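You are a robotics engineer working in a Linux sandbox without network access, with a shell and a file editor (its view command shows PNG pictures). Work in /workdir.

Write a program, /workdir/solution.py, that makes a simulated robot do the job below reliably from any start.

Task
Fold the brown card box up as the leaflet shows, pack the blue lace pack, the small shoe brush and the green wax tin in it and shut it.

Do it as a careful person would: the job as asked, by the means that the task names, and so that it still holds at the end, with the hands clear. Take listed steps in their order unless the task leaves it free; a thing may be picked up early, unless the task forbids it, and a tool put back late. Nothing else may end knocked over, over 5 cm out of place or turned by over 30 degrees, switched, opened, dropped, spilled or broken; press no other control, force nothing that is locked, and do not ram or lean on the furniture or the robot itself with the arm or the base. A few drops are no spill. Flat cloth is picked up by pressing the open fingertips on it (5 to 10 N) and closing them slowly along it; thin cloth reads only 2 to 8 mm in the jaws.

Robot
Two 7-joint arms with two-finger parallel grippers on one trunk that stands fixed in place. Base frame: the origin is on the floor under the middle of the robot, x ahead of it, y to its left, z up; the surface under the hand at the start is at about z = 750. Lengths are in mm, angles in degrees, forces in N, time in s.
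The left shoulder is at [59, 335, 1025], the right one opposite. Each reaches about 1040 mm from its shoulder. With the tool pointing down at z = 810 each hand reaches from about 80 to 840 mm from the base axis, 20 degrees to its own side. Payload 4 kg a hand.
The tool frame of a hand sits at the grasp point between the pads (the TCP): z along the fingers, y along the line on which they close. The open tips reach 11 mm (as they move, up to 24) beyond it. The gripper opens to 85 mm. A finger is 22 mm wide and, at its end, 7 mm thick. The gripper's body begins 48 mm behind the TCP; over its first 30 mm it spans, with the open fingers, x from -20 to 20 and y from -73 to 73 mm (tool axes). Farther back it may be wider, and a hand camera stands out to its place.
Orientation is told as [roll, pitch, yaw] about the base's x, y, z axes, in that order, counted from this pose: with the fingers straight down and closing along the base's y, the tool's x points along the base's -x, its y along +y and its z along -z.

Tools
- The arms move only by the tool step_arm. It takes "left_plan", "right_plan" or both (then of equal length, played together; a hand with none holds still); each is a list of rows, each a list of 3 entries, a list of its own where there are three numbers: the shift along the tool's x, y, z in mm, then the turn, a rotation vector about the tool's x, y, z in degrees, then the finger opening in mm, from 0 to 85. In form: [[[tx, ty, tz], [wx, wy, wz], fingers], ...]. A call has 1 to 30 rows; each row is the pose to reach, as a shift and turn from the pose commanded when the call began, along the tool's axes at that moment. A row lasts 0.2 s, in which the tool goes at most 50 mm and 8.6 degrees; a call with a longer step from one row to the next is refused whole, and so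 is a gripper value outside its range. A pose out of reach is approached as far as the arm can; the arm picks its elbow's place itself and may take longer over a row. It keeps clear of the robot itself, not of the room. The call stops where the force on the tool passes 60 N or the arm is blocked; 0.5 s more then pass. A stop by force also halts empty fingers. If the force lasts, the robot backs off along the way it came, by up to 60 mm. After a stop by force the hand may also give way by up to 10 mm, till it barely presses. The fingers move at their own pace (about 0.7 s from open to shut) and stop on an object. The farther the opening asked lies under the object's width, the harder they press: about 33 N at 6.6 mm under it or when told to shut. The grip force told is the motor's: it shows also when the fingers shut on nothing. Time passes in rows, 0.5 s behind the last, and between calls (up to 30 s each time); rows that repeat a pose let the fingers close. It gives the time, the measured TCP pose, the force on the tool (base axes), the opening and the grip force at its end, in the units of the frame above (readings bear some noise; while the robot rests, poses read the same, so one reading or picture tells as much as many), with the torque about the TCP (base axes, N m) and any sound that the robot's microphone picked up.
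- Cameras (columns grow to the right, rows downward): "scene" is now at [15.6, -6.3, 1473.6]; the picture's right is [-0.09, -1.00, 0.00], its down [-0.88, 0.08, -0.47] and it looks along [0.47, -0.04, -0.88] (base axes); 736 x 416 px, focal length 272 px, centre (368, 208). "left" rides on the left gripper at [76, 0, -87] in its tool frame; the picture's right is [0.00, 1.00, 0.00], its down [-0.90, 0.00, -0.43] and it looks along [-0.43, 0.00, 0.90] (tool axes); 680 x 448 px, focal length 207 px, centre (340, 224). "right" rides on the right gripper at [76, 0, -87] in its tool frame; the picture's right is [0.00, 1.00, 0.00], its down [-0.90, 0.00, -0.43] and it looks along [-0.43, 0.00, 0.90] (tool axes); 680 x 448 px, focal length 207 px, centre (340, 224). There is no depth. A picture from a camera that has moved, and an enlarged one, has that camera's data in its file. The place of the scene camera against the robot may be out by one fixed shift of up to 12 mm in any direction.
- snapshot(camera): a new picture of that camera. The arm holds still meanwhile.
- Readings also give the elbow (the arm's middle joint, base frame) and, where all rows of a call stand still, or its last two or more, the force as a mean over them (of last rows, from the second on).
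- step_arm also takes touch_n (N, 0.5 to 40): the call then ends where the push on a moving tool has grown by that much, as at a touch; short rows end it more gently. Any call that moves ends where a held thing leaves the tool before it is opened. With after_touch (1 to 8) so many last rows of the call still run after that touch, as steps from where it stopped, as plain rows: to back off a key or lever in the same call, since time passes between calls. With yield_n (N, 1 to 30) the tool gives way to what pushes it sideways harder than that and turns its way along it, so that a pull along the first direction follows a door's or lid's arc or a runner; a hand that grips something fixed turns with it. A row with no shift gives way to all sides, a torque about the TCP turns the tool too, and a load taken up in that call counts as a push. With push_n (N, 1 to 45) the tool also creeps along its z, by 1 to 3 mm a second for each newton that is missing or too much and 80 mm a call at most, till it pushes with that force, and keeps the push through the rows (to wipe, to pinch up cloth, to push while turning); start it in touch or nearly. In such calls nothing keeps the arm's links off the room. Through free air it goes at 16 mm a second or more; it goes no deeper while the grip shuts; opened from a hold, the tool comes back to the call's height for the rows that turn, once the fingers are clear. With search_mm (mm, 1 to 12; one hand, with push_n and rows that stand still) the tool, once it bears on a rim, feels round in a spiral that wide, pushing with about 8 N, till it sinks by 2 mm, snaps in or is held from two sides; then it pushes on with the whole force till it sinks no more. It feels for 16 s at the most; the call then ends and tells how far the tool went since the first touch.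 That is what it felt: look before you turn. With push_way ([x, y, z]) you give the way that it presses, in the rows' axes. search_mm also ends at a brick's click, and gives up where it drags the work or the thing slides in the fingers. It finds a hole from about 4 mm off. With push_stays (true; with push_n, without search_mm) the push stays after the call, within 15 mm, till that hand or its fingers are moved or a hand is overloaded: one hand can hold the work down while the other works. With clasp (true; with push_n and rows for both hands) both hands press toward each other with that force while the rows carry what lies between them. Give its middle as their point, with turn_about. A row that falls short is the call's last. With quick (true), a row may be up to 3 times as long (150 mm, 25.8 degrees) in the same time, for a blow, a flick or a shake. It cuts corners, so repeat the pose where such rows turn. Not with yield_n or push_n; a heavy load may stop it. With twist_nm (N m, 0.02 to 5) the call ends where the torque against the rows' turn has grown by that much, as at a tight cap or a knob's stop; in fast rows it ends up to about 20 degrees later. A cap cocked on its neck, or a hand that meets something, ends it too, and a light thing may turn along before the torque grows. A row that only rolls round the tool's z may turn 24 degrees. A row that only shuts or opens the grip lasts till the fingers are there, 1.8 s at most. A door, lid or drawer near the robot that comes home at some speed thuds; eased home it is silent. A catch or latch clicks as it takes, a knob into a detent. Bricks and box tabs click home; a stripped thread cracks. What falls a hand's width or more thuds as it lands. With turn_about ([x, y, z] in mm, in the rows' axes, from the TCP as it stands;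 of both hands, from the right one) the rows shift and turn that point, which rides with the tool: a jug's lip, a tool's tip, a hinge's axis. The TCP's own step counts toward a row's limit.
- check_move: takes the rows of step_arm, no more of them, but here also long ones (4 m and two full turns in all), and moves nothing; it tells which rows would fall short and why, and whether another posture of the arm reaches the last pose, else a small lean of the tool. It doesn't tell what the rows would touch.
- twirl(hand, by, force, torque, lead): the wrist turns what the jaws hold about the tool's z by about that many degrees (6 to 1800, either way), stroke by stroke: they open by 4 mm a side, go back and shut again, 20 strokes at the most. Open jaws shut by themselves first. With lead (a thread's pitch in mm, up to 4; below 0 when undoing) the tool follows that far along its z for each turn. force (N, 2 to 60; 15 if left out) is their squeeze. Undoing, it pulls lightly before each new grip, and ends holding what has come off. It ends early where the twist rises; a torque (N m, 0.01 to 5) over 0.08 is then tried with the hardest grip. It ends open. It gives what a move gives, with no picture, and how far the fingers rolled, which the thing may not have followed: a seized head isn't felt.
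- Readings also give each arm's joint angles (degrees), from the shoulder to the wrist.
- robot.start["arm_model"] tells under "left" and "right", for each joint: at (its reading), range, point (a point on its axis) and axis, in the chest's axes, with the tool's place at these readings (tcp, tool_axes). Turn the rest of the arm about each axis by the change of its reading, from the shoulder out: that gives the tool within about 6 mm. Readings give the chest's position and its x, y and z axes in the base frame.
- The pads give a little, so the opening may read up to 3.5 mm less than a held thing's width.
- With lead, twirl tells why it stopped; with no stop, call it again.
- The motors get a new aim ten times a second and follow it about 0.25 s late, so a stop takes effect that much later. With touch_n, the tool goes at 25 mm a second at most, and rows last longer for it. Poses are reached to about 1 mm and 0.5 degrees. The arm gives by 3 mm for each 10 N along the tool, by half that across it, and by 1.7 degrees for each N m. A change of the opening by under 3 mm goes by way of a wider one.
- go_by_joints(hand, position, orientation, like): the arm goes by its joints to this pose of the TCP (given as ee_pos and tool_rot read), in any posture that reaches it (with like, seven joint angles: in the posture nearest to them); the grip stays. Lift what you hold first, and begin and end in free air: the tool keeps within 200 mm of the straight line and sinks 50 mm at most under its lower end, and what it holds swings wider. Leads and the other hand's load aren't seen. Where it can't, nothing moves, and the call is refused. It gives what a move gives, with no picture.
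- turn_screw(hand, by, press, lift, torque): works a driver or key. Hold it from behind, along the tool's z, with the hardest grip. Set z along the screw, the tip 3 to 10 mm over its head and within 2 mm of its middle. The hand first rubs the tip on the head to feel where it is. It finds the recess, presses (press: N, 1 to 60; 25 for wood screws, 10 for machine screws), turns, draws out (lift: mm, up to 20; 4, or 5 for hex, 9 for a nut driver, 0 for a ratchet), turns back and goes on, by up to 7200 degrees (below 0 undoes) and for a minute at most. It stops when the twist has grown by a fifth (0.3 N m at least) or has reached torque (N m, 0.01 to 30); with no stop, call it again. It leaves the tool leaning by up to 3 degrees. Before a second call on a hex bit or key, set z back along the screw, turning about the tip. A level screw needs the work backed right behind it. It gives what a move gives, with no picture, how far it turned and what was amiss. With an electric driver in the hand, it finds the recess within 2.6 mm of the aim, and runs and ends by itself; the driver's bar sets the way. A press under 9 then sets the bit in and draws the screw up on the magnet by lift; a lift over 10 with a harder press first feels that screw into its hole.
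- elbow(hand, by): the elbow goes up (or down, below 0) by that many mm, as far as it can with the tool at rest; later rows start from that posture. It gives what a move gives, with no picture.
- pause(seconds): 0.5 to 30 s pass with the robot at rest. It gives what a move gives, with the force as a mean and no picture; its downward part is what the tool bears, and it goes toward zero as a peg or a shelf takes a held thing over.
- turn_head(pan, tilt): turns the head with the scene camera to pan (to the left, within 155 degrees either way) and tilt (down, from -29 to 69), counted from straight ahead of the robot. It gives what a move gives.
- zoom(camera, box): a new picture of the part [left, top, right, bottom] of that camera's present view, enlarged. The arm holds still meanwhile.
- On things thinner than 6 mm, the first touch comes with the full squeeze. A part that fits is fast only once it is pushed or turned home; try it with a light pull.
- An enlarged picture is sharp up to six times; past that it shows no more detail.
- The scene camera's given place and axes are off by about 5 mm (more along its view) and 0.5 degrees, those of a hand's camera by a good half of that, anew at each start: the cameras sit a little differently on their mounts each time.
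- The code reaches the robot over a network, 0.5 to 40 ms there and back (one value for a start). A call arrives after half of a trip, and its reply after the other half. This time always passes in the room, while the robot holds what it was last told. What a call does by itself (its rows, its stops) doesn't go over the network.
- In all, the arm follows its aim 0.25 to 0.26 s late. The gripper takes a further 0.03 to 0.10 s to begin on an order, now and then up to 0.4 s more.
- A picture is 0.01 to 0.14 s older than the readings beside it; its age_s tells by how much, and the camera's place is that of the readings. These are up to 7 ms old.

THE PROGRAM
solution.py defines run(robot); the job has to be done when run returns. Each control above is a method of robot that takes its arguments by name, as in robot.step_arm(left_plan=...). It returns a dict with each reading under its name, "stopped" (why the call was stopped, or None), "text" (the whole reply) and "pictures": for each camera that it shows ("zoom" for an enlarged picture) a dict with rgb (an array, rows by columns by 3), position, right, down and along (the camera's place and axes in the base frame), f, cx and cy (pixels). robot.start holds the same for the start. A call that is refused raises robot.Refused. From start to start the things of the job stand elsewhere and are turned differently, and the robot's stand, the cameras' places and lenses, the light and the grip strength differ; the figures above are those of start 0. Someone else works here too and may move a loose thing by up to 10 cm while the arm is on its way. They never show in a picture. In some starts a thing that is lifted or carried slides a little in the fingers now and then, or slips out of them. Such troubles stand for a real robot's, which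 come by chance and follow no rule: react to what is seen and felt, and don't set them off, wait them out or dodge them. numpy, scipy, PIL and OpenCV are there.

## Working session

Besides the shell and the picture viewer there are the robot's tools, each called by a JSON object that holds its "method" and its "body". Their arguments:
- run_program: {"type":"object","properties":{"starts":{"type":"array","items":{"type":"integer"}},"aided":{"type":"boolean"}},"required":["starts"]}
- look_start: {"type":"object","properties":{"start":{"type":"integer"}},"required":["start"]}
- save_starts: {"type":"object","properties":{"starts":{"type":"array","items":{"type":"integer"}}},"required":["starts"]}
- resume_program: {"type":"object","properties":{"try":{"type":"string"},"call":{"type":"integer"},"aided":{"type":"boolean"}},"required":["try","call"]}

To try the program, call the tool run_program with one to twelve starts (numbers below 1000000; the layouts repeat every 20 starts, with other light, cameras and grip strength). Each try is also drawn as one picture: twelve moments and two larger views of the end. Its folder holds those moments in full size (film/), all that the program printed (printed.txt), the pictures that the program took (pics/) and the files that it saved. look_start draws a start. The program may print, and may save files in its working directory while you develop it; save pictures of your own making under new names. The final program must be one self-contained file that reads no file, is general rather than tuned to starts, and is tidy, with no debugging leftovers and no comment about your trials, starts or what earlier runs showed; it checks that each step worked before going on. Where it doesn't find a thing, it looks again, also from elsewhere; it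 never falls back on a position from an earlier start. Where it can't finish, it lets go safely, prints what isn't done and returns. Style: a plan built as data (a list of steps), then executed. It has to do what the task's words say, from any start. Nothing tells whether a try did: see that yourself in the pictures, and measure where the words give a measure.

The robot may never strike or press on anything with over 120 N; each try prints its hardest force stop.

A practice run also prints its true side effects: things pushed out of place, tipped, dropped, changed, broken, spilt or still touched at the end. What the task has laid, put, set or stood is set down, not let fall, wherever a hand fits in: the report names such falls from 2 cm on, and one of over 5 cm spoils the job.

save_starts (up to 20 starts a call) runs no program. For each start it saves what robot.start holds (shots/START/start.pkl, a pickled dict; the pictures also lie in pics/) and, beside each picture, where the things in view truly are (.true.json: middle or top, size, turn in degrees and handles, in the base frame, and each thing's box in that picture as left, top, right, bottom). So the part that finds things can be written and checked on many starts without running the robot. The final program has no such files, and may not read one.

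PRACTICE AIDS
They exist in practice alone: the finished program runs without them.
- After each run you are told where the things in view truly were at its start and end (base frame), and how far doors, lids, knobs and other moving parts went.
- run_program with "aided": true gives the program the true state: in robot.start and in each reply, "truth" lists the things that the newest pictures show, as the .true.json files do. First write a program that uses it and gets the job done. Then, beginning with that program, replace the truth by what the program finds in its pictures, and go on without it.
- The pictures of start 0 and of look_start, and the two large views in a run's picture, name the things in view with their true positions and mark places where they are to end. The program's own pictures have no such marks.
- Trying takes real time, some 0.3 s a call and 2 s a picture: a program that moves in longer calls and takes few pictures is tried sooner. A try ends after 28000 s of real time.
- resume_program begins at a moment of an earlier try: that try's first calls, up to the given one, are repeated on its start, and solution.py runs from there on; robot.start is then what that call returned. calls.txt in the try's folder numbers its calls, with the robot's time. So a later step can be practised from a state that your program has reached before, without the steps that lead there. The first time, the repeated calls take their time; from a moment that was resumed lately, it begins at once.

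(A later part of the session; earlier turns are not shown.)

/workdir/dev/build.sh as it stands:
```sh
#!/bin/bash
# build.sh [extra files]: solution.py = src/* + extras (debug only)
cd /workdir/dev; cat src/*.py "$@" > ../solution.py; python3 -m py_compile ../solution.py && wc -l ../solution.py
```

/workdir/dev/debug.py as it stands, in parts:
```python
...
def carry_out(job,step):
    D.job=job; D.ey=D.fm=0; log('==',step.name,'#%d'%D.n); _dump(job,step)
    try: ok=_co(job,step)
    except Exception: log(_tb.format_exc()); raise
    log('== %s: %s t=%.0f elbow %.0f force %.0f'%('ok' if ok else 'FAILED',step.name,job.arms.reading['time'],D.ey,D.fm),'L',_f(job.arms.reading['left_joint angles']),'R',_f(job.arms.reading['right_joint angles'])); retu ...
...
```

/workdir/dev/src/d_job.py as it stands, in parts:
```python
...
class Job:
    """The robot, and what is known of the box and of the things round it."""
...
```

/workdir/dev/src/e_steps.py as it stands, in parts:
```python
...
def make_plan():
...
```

```bash
cd /workdir; cd runs/044_start228; ls pics/*.png | xargs -n1 basename | tr '\n' ' '; sed -n '/== roll/,/== ok: roll/p' ../041_start188/log.txt | cut -c1-140
```

```text
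000_left.png 000_right.png 000_scene.png 005_scene.png 006_scene.png 007_zoom.png 008_zoom.png 010_scene.png 011_zoom.png 012_zoom.png 014_right.png 017_right.png 019_right.png 020_zoom.png 024_right.png 031_zoom.png 040_zoom.png 043_zoom.png 051_zoom.png 056_zoom.png 079_zoom.png 080_zoom.png 101_zoom.png 102_zoom.png 122_zoom.png 125_zoom.png 162_zoom.png 163_zoom.png 198_zoom.png 199_zoom.png 224_zoom.png 225_zoom.png 250_zoom.png == roll the front wall over into its slots #98
     slow swing: time: 224.2 left_ee_pos: [433.6, 52.1, 943.7] left_tool_rot: [15.1, 0.2, 179.5] left_wrist_force: [0.8, 1.0, 0.5] left_mome
   #99 take_stance t=224 L[0 240 170] F[1 1 0] w0.0 e244 [35 22 10 101 -22 52 -12]
  @100 look a1.00 0.2s box[433 -195 -0] err[-0.7 1.6 0.2] | 
   #101 grip_side t=227 R[97 -59 67] F[0 1 -0] w34.0 e240 
   #102 grip_side t=228 R[90 -33 16] F[-0 -1 -1] w34.0 e240 
   #103 grip_side t=230 R[90 -33 16] F[-0 0 0] w2.8 e240 
   #104 raise_front t=232 L[50 215 94] F[0 -0 1] w0.0 R[90 -33 16] F[-1 -1 0] w3.2 e341 
   #105 raise_front t=234 L[51 195 8] F[-0 -0 -1] w0.0 R[89 -36 37] F[-0 -0 -1] w3.2 e347 
   #106 raise_front t=237 L[50 102 84] F[-0 1 -2] w0.0 R[88 -34 16] F[-1 -1 8] w3.2 e268 
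   #107 start_roll t=238 L[21 73 79] F[-1 3 4] w19.1 R[88 -34 16] F[-1 -2 8] w3.2 e195 
   #108 start_roll t=240 L[12 57 43] F[2 2 3] w49.1 R[87 -34 16] F[-1 -1 9] w3.2 e135 
   #109 finish_roll t=243 L[2 62 16] F[1 -1 5] w31.8 R[87 -34 16] F[-3 -1 8] w3.2 e35 
   #110 finish_roll t=244 L[2 66 15] F[-1 6 11] w22.6 R[87 -34 16] F[-2 -2 8] w3.2 e35 
   #111 finish_roll t=246 L[2 67 15] F[-2 5 9] w21.5 R[87 -34 16] F[-2 -2 8] w3.2 e36 
   #112 finish_roll t=247 L[2 68 15] F[-1 5 10] w19.7 R[88 -34 16] F[-1 -2 8] w3.2 e40 
   #113 finish_roll t=248 L[2 68 15] F[-1 2 9] w19.7 R[88 -34 16] F[-1 -2 7] w3.2 e38 
   #114 finish_roll t=248 L[2 69 15] F[-1 3 10] w19.3 R[88 -34 16] F[-0 -2 8] w3.2 e38 
   #115 finish_roll t=250 L[2 70 16] F[-2 7 12] w14.7 R[88 -34 16] F[-0 -3 8] w3.2 e53 
   #116 finish_roll t=251 L[2 71 16] F[-1 4 11] w13.0 R[88 -34 16] F[-1 -2 8] w3.2 e65 
   #117 finish_roll t=252 L[2 70 16] F[-0 -2 8] w14.8 R[87 -34 16] F[-2 -2 10] w3.2 e79 
   #118 finish_roll t=254 L[3 73 15] F[-1 7 11] w9.1 R[88 -34 16] F[-1 -3 9] w3.2 e35 
   #119 finish_roll t=255 L[1 73 9] F[-0 -1 -0] w26.0 R[88 -34 16] F[-1 -2 8] w3.2 e35 
   #120 finish_roll t=256 L[0 72 75] F[-1 -1 -0] w26.0 R[88 -34 16] F[-0 -2 9] w3.2 e51 
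   #121 press_tabs t=257 L[1 71 66] F[0 0 -1] w0.0 R[88 -34 16] F[-1 -2 9] w3.2 e53 
     heard: click, click
   #122 press_tabs t=260 L[1 71 51] F[-4 4 17] w0.0 R[88 -34 16] F[0 -1 8] w3.2 e47 
   #123 press_tabs t=261 L[0 72 66] F[0 -0 -0] w0.0 R[88 -34 16] F[-1 -2 8] w3.2 e52 
   #124 leave_side t=263 R[88 -69 85] F[0 -0 0] w20.1 e52 
   #125 park t=265 L[1 241 169] F[-0 1 -0] w0.0 R[-1 -220 258] F[-2 0 0] w0.0 e230 
  @126 look a1.00 0.3s box[434 -196 0] err[-0.4 1.5 -0.3] | 
== ok: roll the front wall over into its slots t=265 elbow 347 force 17 L [40 22 17 102 -26 53 -10] R [-72 38 -82 92 23 81 80]
```

View /workdir/runs/044_start228/film.png

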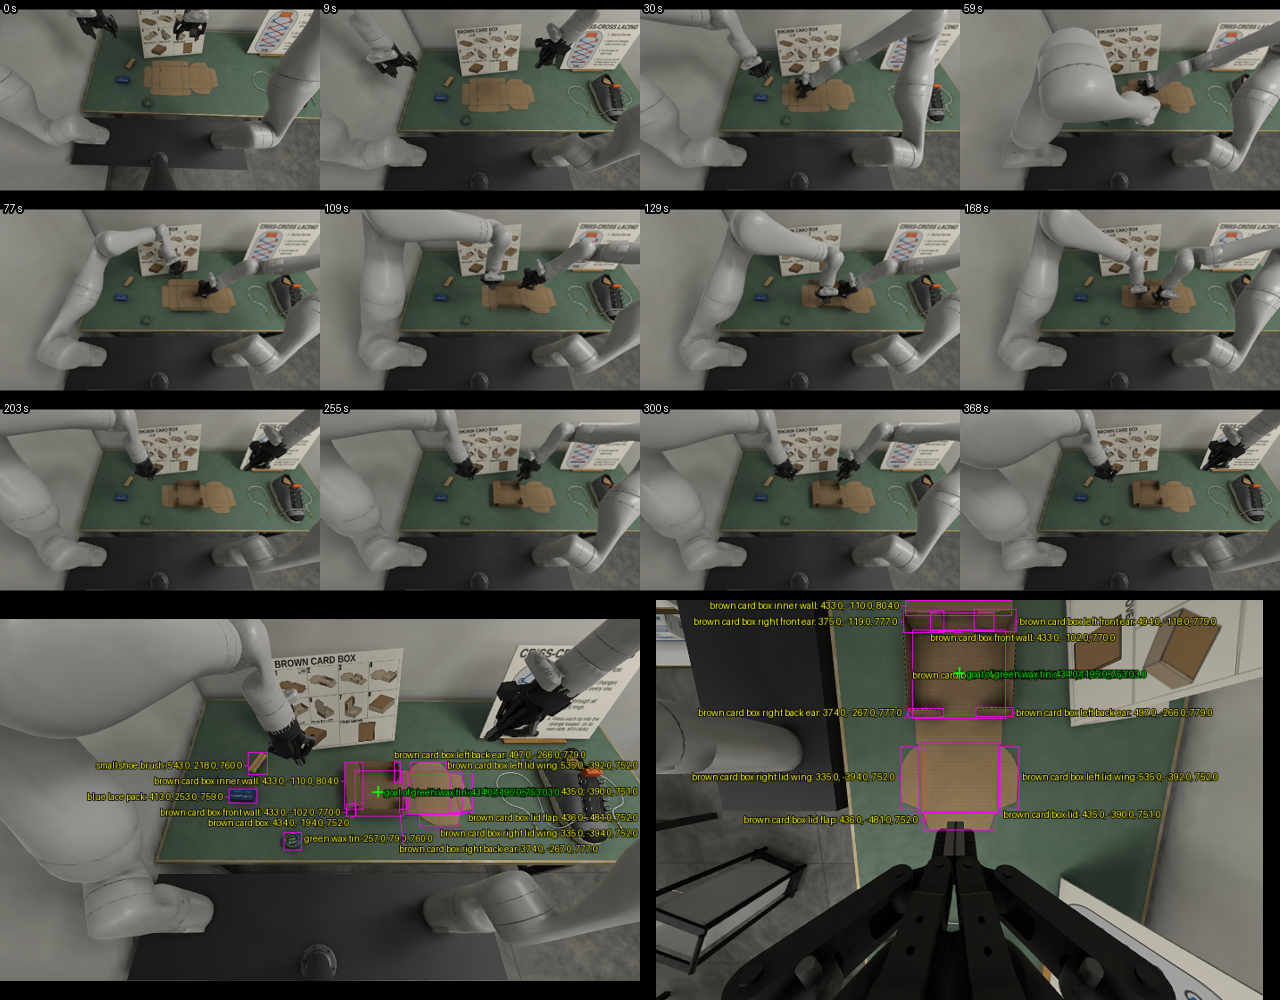

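```bash
cd /workdir/dev; cat > x3.py <<'E'
def run(robot):
    job=Job(robot)
    for step in make_plan()[:8]:
        if not carry_out(job,step): break
E
./build.sh debug.py x3.py
```

```text
1939 ../solution.py
```

{"method": "run_program", "body": {"starts": [228,208], "aided": true}}

```text
start 228: the program ran to its end; ended at 251 s after 134 calls; force stops 0; side effects: none; picture: runs/045_start228/film.png
truly, at the start (base frame, mm): brown card box middle [451.0, -60.0, 751.0], turned -179.0 degrees; blue lace pack middle [413.0, 253.0, 759.0], turned 87.0 degrees; brown card box inside top [451.0, -62.0, 753.0], turned -179.0 degrees; small shoe brush middle [543.0, 218.0, 760.0], turned -24.0 degrees; green wax tin middle [257.0, 79.0, 760.0], turned 103.0 degrees; brown card box left back ear middle [563.0, -159.0, 751.0], turned to 0.0 degrees (shut 90.0, open 0.0); leaflet middle [721.0, -65.0, 883.0], turned -82.0 degrees; brown card box left side middle [561.0, -58.0, 751.0], turned to 0.0 degrees (shut 90.0, open 0.0); brown card box back wall middle [452.0, -161.0, 751.0], turned to -0.0 degrees (shut 90.0, open 0.0); brown card box left lid wing middle [554.0, -258.0, 751.0], turned to 0.0 degrees (shut 90.0, open 0.0); brown card box lid middle [454.0, -256.0, 751.0], turned to 0.0 degrees (shut 90.0, open 0.0); brown card box left front ear middle [560.0, 44.0, 751.0], turned to -0.0 degrees (shut 90.0, open 0.0); brown card box front wall middle [449.0, 41.0, 751.0], turned to -0.0 degrees (shut 90.0, open 0.0); brown card box right back ear middle [342.0, -162.0, 751.0], turned to 0.0 degrees (shut 90.0, open 0.0); brown card box right side middle [340.0, -62.0, 751.0], turned to 0.0 degrees (shut 90.0, open 0.0); brown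 card box wall top middle [449.0, 68.0, 751.0], turned to -0.0 degrees (shut 90.0, open 0.0)
truly, at the end (base frame, mm): brown card box middle [432.0, -193.0, 751.0], turned 180.0 degrees; blue lace pack middle [413.0, 253.0, 759.0], turned 87.0 degrees; brown card box inside top [432.0, -195.0, 753.0], turned 180.0 degrees; small shoe brush middle [543.0, 218.0, 760.0], turned -24.0 degrees; green wax tin middle [257.0, 79.0, 760.0], turned 103.0 degrees; brown card box wall top middle [432.0, -120.0, 800.0], turned to 85.3 degrees (shut 90.0, open 0.0); brown card box front wall middle [432.0, -116.0, 776.0], turned to 89.4 degrees (shut 90.0, open 0.0); brown card box inner wall middle [432.0, -123.0, 776.0], turned to 93.9 degrees (shut 90.0, open 0.0); brown card box left front ear middle [490.0, -120.0, 776.0], turned to 89.6 degrees (shut 90.0, open 0.0); brown card box right front ear middle [375.0, -120.0, 775.0], turned to 89.6 degrees (shut 90.0, open 0.0); brown card box lid middle [432.0, -389.0, 751.0], turned to 0.0 degrees (shut 90.0, open 0.0); brown card box lid flap middle [431.0, -480.0, 752.0], turned to 0.0 degrees (shut 90.0, open 0.0); brown card box left lid wing middle [532.0, -393.0, 752.0], turned to 0.3 degrees (shut 90.0, open 0.0); brown card box right lid wing middle [331.0, -392.0, 752.0], turned to 0.1 degrees (shut 90.0, open 0.0); brown card box left back ear middle [492.0, -266.0, 776.0], turned to 91.8 degrees (shut 90.0, open 0.0); brown card box right back ear middle [373.0, -265.0, 775.0], turned to 92.0 degrees (shut 90.0, open 0.0)
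truly, parts that move: brown card box left back ear turns from 90 (shut) to 0 (open) degrees: 0 at the start, -28.5 to 159.5 on the way, 91.8 at the end; brown card box left side turns from 90 (shut) to 0 (open) degrees: 0 at the start, 0 to 147 on the way, 89.1 at the end; brown card box back wall turns from 90 (shut) to 0 (open) degrees: -0 at the start, -0.8 to 1.1 on the way, -0 at the end; brown card box left lid wing turns from 90 (shut) to 0 (open) degrees: 0 at the start, 0 to 0.4 on the way, 0.3 at the end; brown card box lid turns from 90 (shut) to 0 (open) degrees: 0 at the start, -0.2 to 0.8 on the way, 0 at the end; brown card box left front ear turns from 90 (shut) to 0 (open) degrees: -0 at the start, -28.6 to 154 on the way, 89.6 at the end; brown card box front wall turns from 90 (shut) to 0 (open) degrees: -0 at the start, -0 to 90.7 on the way, 89.4 at the end; brown card box right back ear turns from 90 (shut) to 0 (open) degrees: 0 at the start, -57.5 to 159.9 on the way, 92 at the end

start 208: the program ran to its end; ended at 307 s after 158 calls; force stops 0; side effects: none; picture: runs/045_start208/film.png
truly, at the start (base frame, mm): brown card box middle [451.0, -60.0, 751.0], turned -179.0 degrees; blue lace pack middle [413.0, 253.0, 759.0], turned 87.0 degrees; brown card box inside top [451.0, -62.0, 753.0], turned -179.0 degrees; small shoe brush middle [543.0, 218.0, 760.0], turned -24.0 degrees; green wax tin middle [257.0, 79.0, 760.0], turned 103.0 degrees; brown card box back wall middle [452.0, -161.0, 751.0], turned to -0.0 degrees (shut 90.0, open 0.0); brown card box left side middle [561.0, -58.0, 751.0], turned to 0.0 degrees (shut 90.0, open 0.0); brown card box right side middle [340.0, -62.0, 751.0],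 turned to 0.0 degrees (shut 90.0, open 0.0); brown card box front wall middle [449.0, 41.0, 751.0], turned to -0.0 degrees (shut 90.0, open 0.0); brown card box left back ear middle [563.0, -158.0, 751.0], turned to 0.0 degrees (shut 90.0, open 0.0); brown card box right back ear middle [342.0, -162.0, 751.0], turned to 0.0 degrees (shut 90.0, open 0.0); leaflet middle [721.0, -65.0, 883.0], turned -82.0 degrees; brown card box wall top middle [449.0, 68.0, 751.0], turned to -0.0 degrees (shut 90.0, open 0.0); brown card box left front ear middle [560.0, 44.0, 751.0], turned to -0.0 degrees (shut 90.0, open 0.0); brown card box right front ear middle [339.0, 41.0, 751.0], turned to -0.0 degrees (shut 90.0, open 0.0); brown card box inner wall middle [448.0, 95.0, 751.0], turned to 0.0 degrees (shut 90.0, open 0.0)
truly, at the end (base frame, mm): brown card box middle [435.0, -193.0, 752.0], turned 180.0 degrees; blue lace pack middle [413.0, 253.0, 759.0], turned 87.0 degrees; brown card box inside top [435.0, -195.0, 753.0], turned 180.0 degrees; small shoe brush middle [543.0, 218.0, 760.0], turned -24.0 degrees; green wax tin middle [257.0, 79.0, 760.0], turned 103.0 degrees; brown card box wall top middle [436.0, -119.0, 800.0], turned to 81.7 degrees (shut 90.0, open 0.0); brown card box front wall middle [436.0, -116.0, 776.0], turned to 89.5 degrees (shut 90.0, open 0.0); brown card box inner wall middle [436.0, -123.0, 777.0], turned to 97.3 degrees (shut 90.0, open 0.0); brown card box right front ear middle [378.0, -119.0, 775.0], turned to 89.6 degrees (shut 90.0, open 0.0); brown card box left front ear middle [493.0, -120.0, 776.0], turned to 89.6 degrees (shut 90.0, open 0.0); brown card box lid middle [434.0, -389.0, 751.0], turned to 0.0 degrees (shut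 90.0, open 0.0); brown card box lid flap middle [433.0, -480.0, 751.0], turned to -0.0 degrees (shut 90.0, open 0.0); brown card box right lid wing middle [334.0, -392.0, 752.0], turned to 0.1 degrees (shut 90.0, open 0.0); brown card box left lid wing middle [534.0, -393.0, 752.0], turned to 0.8 degrees (shut 90.0, open 0.0); brown card box left back ear middle [495.0, -265.0, 776.0], turned to 92.6 degrees (shut 90.0, open 0.0); brown card box right back ear middle [375.0, -264.0, 775.0], turned to 94.2 degrees (shut 90.0, open 0.0)
truly, parts that move: brown card box back wall turns from 90 (shut) to 0 (open) degrees: -0 at the start, -1 to 1.4 on the way, -0.1 at the end; brown card box left side turns from 90 (shut) to 0 (open) degrees: 0 at the start, 0 to 146.5 on the way, 88.7 at the end; brown card box right side turns from 90 (shut) to 0 (open) degrees: 0 at the start, 0 to 157.2 on the way, 90.2 at the end; brown card box front wall turns from 90 (shut) to 0 (open) degrees: -0 at the start, -0 to 90.6 on the way, 89.5 at the end; brown card box left back ear turns from 90 (shut) to 0 (open) degrees: 0 at the start, -27.9 to 160.9 on the way, 92.6 at the end; brown card box right back ear turns from 90 (shut) to 0 (open) degrees: 0 at the start, -66.9 to 163.8 on the way, 94.2 at the end; brown card box wall top turns from 90 (shut) to 0 (open) degrees: -0 at the start, -0 to 97.3 on the way, 81.7 at the end; brown card box left front ear turns from 90 (shut) to 0 (open) degrees: -0 at the start, -27.9 to 151.6 on the way, 89.6 at the end
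Trying to roll the front wall over into its slots: the tabs did not click.
```

```bash
cd /workdir; cp dev/final_044.py solution.py; sed -n '/== ok: fold the front ears/,$p' runs/045_start208/log.txt | grep -v "fold_ear\|park\|slow\|press_floor\|leave_\|go_gently" | sed -E 's/ e-?[0-9]+ *$//' | cut -c1-150; echo; sed -n '/== roll/,$p' runs/045_start228/log.txt | grep "look\|finish_roll\|press_tabs\|heard" | sed -E 's/ R\[.*//' | cut -c1-100
```

```text
== ok: fold the front ears in t=169 elbow 294 force 26 L [14 24 -20 100 -7 49 133] R [-73 39 -84 92 24 81 77]
== fold the back ears in #81
  @82 look a0.97 0.2s box[434 -192 -0] err[0.4 0.3 0.4] | SN=92/82
  @98 look a1.00 0.8s box[435 -194 -0] err[0.4 0.2 0.5] | EbF=94/93 EbN=96/94
== ok: fold the back ears in t=214 elbow 297 force 16 L [13 24 -20 100 -6 50 133] R [-72 38 -82 92 22 80 80]
== roll the front wall over into its slots #98
   #99 take_stance t=223 L[-0 240 170] F[0 -0 0] w0.0 e241 [35 23 10 101 -22 53 -12]
  @100 look a1.00 0.2s box[435 -194 -0] err[0.3 0.2 0.5] | 
   #101 grip_side t=226 R[96 -59 65] F[0 -1 -0] w33.9
   #102 grip_side t=227 R[88 -34 16] F[1 1 -1] w33.9
   #103 grip_side t=229 R[88 -35 16] F[-0 -0 -0] w2.7
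   #104 raise_front t=230 L[50 216 93] F[-0 -0 1] w0.0 R[88 -34 16] F[0 -0 -0] w2.7
   #105 raise_front t=232 L[50 194 7] F[0 -0 0] w0.0 R[89 -38 39] F[1 -1 -1] w2.7
   #106 raise_front t=236 L[51 101 85] F[-0 1 -1] w0.0 R[87 -35 16] F[-2 -1 8] w2.7
   #107 start_roll t=237 L[20 73 79] F[-2 3 3] w19.2 R[87 -35 16] F[-1 -1 10] w2.7
   #108 start_roll t=239 L[11 56 44] F[1 1 2] w49.3 R[87 -35 16] F[-2 -2 9] w2.7
   #109 finish_roll t=241 L[0 61 17] F[1 -0 6] w31.5 R[87 -35 16] F[-2 -0 8] w2.7
   #110 finish_roll t=242 L[1 65 13] F[-1 4 8] w24.1 R[87 -35 16] F[-3 -1 9] w2.7
   #111 finish_roll t=244 L[1 65 14] F[-0 0 5] w23.3 R[87 -35 16] F[-1 -0 9] w2.7
   #112 finish_roll t=244 L[1 66 14] F[1 1 5] w22.4 R[87 -35 16] F[-1 -1 8] w2.7
   #113 finish_roll t=246 L[1 66 14] F[1 -1 5] w22.4 R[87 -35 16] F[-2 -1 8] w2.7
   #114 finish_roll t=246 L[1 66 14] F[1 -0 4] w22.4 R[87 -35 16] F[-1 -1 8] w2.7
   #115 finish_roll t=248 L[1 67 14] F[-0 3 6] w20.6 R[87 -35 16] F[-1 -1 8] w2.7
   #116 finish_roll t=249 L[1 67 14] F[-0 2 6] w19.1 R[87 -35 16] F[-0 -1 9] w2.7
   #117 finish_roll t=250 L[1 68 14] F[1 1 4] w17.9 R[87 -35 16] F[-1 -2 8] w2.7
   #118 finish_roll t=251 L[1 68 14] F[-0 4 8] w17.8 R[87 -35 16] F[-1 -1 8] w2.7
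   #119 finish_roll t=253 L[1 70 14] F[-0 4 8] w14.3 R[87 -35 16] F[-1 -2 8] w2.7
   #120 finish_roll t=254 L[1 70 14] F[0 1 7] w13.4 R[87 -35 16] F[-0 -1 9] w2.7
   #121 finish_roll t=255 L[1 70 14] F[1 -2 5] w15.8 R[87 -35 16] F[-3 -1 8] w2.7
   #122 finish_roll t=256 L[1 71 13] F[-0 5 7] w13.5 R[87 -35 16] F[-2 -1 7] w2.7
   #123 finish_roll t=257 L[1 72 13] F[1 0 6] w11.1 R[87 -35 16] F[-1 -1 9] w2.7
   #124 finish_roll t=258 L[1 71 13] F[3 -3 4] w13.6 R[87 -35 16] F[-1 -2 9] w2.7
   #125 finish_roll t=260 L[1 70 13] F[3 -3 3] w15.6 R[86 -35 16] F[-3 -1 10] w2.7
   #126 finish_roll t=261 L[1 71 12] F[0 4 6] w13.1 R[86 -35 16] F[-2 -1 9] w2.7
   #127 finish_roll t=262 L[-0 72 9] F[1 -2 0] w26.6 R[87 -34 16] F[-1 -0 8] w3.0
   #128 finish_roll t=263 L[1 74 76] F[0 0 -0] w26.4 R[87 -34 16] F[-0 1 8] w3.2
   #129 press_tabs t=264 L[0 72 67] F[-0 0 0] w0.1 R[87 -34 16] F[-1 1 8] w3.2
   #130 press_tabs t=267 L[0 67 50] F[-2 -1 17] w0.1 R[87 -34 16] F[-2 1 8] w2.7
   #131 press_tabs t=268 L[0 71 66] F[0 -0 -0] w0.1 R[87 -34 16] F[-1 1 8] w3.3
  @134 look a1.00 0.7s box[433 -194 -0] err[1.7 0.7 0.3] | FW=48/51 WT=68/55 IW=40/60
  !! Trying to roll the front wall over into its slots: the tabs did not click.
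  @135 look a1.00 0.2s box[433 -194 -0] err[1.7 0.6 0.3] | WT=68/55 IW=40/60
   #136 grip_side t=275 R[95 -58 65] F[-0 0 1] w34.0
   #137 grip_side t=277 R[88 -36 17] F[-0 -1 0] w34.0
   #138 grip_side t=279 R[88 -36 17] F[0 0 0] w2.7
   #139 catch_roll t=281 L[1 114 105] F[0 -0 -1] w59.5 R[88 -36 17] F[-1 0 -0] w2.7
   #140 catch_roll t=284 L[0 56 38] F[-1 3 -1] w49.0 R[89 -36 18] F[1 -1 1] w3.1
   #141 finish_roll t=287 L[1 61 14] F[1 -0 2] w35.7 R[88 -35 17] F[-2 1 0] w3.5
   #142 finish_roll t=288 L[1 62 10] F[0 3 5] w29.8 R[89 -37 17] F[-0 -2 -1] w3.5
   #143 finish_roll t=289 L[1 65 9] F[-0 4 3] w23.0 R[88 -37 17] F[1 -3 -0] w3.0
   #144 finish_roll t=290 L[0 68 9] F[0 3 3] w15.2 R[88 -37 17] F[-1 -2 0] w3.7
   #145 finish_roll t=291 L[1 70 10] F[1 3 3] w11.6 R[88 -36 17] F[-0 -3 0] w3.7
   #146 finish_roll t=292 L[0 71 10] F[1 1 2] w9.7 R[88 -36 17] F[-1 -2 1] w3.7
   #147 finish_roll t=293 L[1 72 10] F[1 1 2] w10.3 R[88 -36 19] F[-2 -1 3] w3.7
   #148 finish_roll t=294 L[0 72 10] F[2 -0 2] w12.1 R[87 -35 19] F[-2 -1 4] w3.2
   #149 finish_roll t=295 L[0 71 11] F[3 -0 1] w15.5 R[87 -35 20] F[-2 -1 5] w3.2
   #150 finish_roll t=296 L[-1 71 9] F[-0 4 3] w9.8 R[88 -36 17] F[-1 -2 1] w4.1
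   #151 finish_roll t=298 L[-0 71 10] F[-0 2 3] w26.5 R[88 -36 18] F[0 -2 1] w3.6
   #152 finish_roll t=299 L[-0 72 77] F[1 -0 0] w26.5 R[88 -36 17] F[-0 1 0] w3.5
   #153 press_tabs t=300 L[-0 70 67] F[-1 0 0] w0.0 R[88 -36 17] F[-0 -0 1] w3.5
     heard: click, click
   #154 press_tabs t=302 L[-1 68 51] F[-8 3 20] w0.0 R[89 -36 17] F[2 -1 -1] w6.0
   #155 press_tabs t=303 L[0 69 65] F[-0 0 0] w0.0 R[87 -35 17] F[-0 1 1] w3.2
  @158 look a1.00 0.2s box[434 -193 -0] err[0.6 0.1 0.3] | WT=87/82 IW=93/97
== ok: roll the front wall over into its slots t=307 elbow 350 force 22 L [50 24 31 102 -32 56 -4] R [-72 37 -80 91 22 80 81]

  @100 look a1.00 0.2s box[432 -194 -0] err[0.1 2.1 -0.5] | 
   #109 finish_roll t=220 L[1 62 15] F[1 -1 3] w32.3
   #110 finish_roll t=222 L[2 66 14] F[-0 5 8] w24.4
   #111 finish_roll t=222 L[2 67 13] F[-0 3 7] w23.5
   #112 finish_roll t=223 L[2 68 14] F[0 1 7] w22.8
   #113 finish_roll t=224 L[2 68 14] F[-1 2 8] w22.5
   #114 finish_roll t=225 L[2 68 14] F[1 1 6] w22.5
   #115 finish_roll t=226 L[2 69 14] F[-0 4 7] w19.7
   #116 finish_roll t=227 L[2 70 14] F[-1 3 7] w18.1
   #117 finish_roll t=229 L[2 70 14] F[-0 4 6] w16.7
   #118 finish_roll t=230 L[2 70 14] F[-1 4 10] w16.7
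   #119 finish_roll t=231 L[2 72 14] F[-0 6 8] w11.4
   #120 finish_roll t=232 L[2 72 14] F[1 0 8] w12.9
   #121 finish_roll t=234 L[2 71 14] F[2 -0 7] w15.2
   #122 finish_roll t=235 L[2 72 13] F[-1 4 7] w12.4
   #123 finish_roll t=236 L[3 73 13] F[-0 1 6] w10.9
   #124 finish_roll t=237 L[3 72 13] F[0 -1 4] w13.3
   #125 finish_roll t=238 L[3 71 13] F[0 -2 5] w15.3
   #126 finish_roll t=240 L[3 74 12] F[-2 8 9] w10.1
   #127 finish_roll t=241 L[1 73 8] F[-0 -0 0] w26.4
   #128 finish_roll t=242 L[1 72 75] F[-1 1 -0] w26.4
   #129 press_tabs t=243 L[1 71 65] F[-0 -1 1] w0.0
     heard: click, click
   #130 press_tabs t=246 L[1 70 51] F[-3 3 18] w0.0
   #131 press_tabs t=247 L[-1 71 66] F[1 1 1] w0.0
  @134 look a1.00 0.2s box[432 -195 -0] err[0.1 2.0 0.0] | 
```

```bash
cd /workdir; for d in runs/0{37,39,41}_start*; do echo -n "${d#runs/0}: "; grep "finish_roll\|heard: click" $d/log.txt | sed -E 's/.*L\[[^]]*\] F\[[^]]*\] w([0-9.]+) .*/\1/; s/ *heard: //' | sed 1,5d | tr '\n' ' '; echo; done | sed -E 's/_start/ /; s/2[56]\.[0-9] 2[56]\.[0-9] c/c/'; grep -c . dev/dry2.py; grep -n "finish_roll\|def \|width" dev/dry2.py | head -30
```

```text
37 152: 17.9 10.7 12.6 14.9 9.1 click, click 
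37 153: 21.5 19.0 15.7 15.7 12.6 10.7 13.3 15.5 click, click 9.5 26.5 26.5 
37 154: 21.2 19.3 17.1 16.6 16.6 16.0 14.8 15.8 9.5 click, click 
37 155: 9.7 9.9 12.2 14.2 9.1 click, click 
37 156: 17.0 11.1 12.7 14.7 9.4 click, click 
37 157: 20.2 17.8 13.9 14.4 9.6 click, click 
37 158: 18.2 10.5 11.8 14.3 9.4 click, click 
37 159: 21.8 18.2 14.1 14.9 9.7 click, click 
37 160: 20.5 20.2 14.8 13.3 15.2 9.0 click, click 
37 164: 18.0 10.6 11.8 14.7 9.4 click, click 
37 167: 16.5 11.1 12.6 15.5 9.7 click, click 
37 170: 20.4 19.0 13.7 10.8 11.8 14.6 click, click 9.3 26.5 26.5 
39 161: 19.4 16.1 13.1 15.4 9.6 click, click 
39 162: 19.7 14.6 12.9 14.4 9.4 click, click 
39 163: 18.3 11.1 12.2 14.6 9.3 click, click 
39 165: 19.7 15.7 13.2 15.3 9.3 click, click 
39 166: 17.9 11.3 12.4 14.8 9.6 click, click 
39 168: 18.4 18.0 10.9 11.9 13.8 9.6 click, click 
39 169: 9.2 10.1 11.8 14.7 click, click 9.3 26.1 26.1 
39 171: 19.5 15.2 12.9 14.6 8.9 click, click 
39 172: 18.9 10.6 12.1 14.9 click, click 9.4 26.4 26.4 
39 173: 20.7 18.1 15.1 14.6 14.4 10.8 12.5 14.3 9.7 click, click 
39 174: 18.7 10.9 12.0 14.3 8.9 click, click 
39 187: 20.8 18.4 17.6 11.2 12.9 14.9 9.3 click, click 
41 175: 16.3 10.8 11.9 13.8 9.4 click, click 
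41 176: 19.6 13.4 12.7 15.1 9.1 click, click 
41 177: 19.3 18.5 12.9 12.9 15.1 9.3 click, click 
41 178: 20.4 10.9 11.3 13.8 9.7 click, click 
41 179: 21.2 18.6 16.0 16.0 13.1 11.2 12.9 15.1 9.7 click, click 
41 180: 21.4 17.9 14.0 14.8 9.8 click, click 
41 184: 21.2 18.8 14.3 14.9 9.8 click, click 
41 186: 16.3 11.3 12.0 13.9 9.7 click, click 
41 188: 19.3 14.7 13.0 14.8 9.1 click, click 
41 190: 18.0 12.4 12.8 14.6 9.1 click, click 
41 191: 20.3 17.6 11.2 11.8 14.0 9.7 click, click 
41 193: 21.1 18.1 14.7 14.7 9.3 click, click 
82
8:def callers():
13:def width(s,hand):
15:    if c=='measured': return s.reading[hand+'_width']
16:    return {'grip_slots':58,'grip_side':3,'grip_wall':10,'bend_in':3,'check_grips':99,'finish_roll':15}.get(c) or W.item.width-1
17:Arms.width=width
20:def fit_box(views,place,angles,*a,**k): return Fit(1,place,angles)
21:def leaflet_foot(v): return W.foot
22:def find_blank(job): return W.box
23:def find_item(v,item,ground,low,high): return (1,W.items[item]) if item in W.items else (0,Place(0,0,0))
24:def look(job,r=None):
31:def press_tabs(job): _lf(job); job.arms.clicks=2
33:def pick_up(job,item):
35:def panel_points(folds):
45:    def check(s):
55:                q=np.abs(pl.from_base(C)-(0,0,10))-(it.length/2,it.width/2,11)
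62:    def step_arm(s,left_plan=None,right_plan=None,**kw):
66:    def go_by_joints(s,hand,**k): s.moving=[hand]; return M.Mock.go_by_joints(s,hand,**k)
```

```bash
cd /workdir; md5sum solution.py dev/final_044.py; ls runs | tail -20
```

```text
2b78aa882585e1ebde48ed40970c4ff3  solution.py
2b78aa882585e1ebde48ed40970c4ff3  dev/final_044.py
042_start207
042_start208
042_start209
042_start210
042_start211
043_start175
044_start212
044_start213
044_start214
044_start215
044_start216
044_start217
044_start218
044_start219
044_start223
044_start226
044_start227
044_start228
045_start208
045_start228
```

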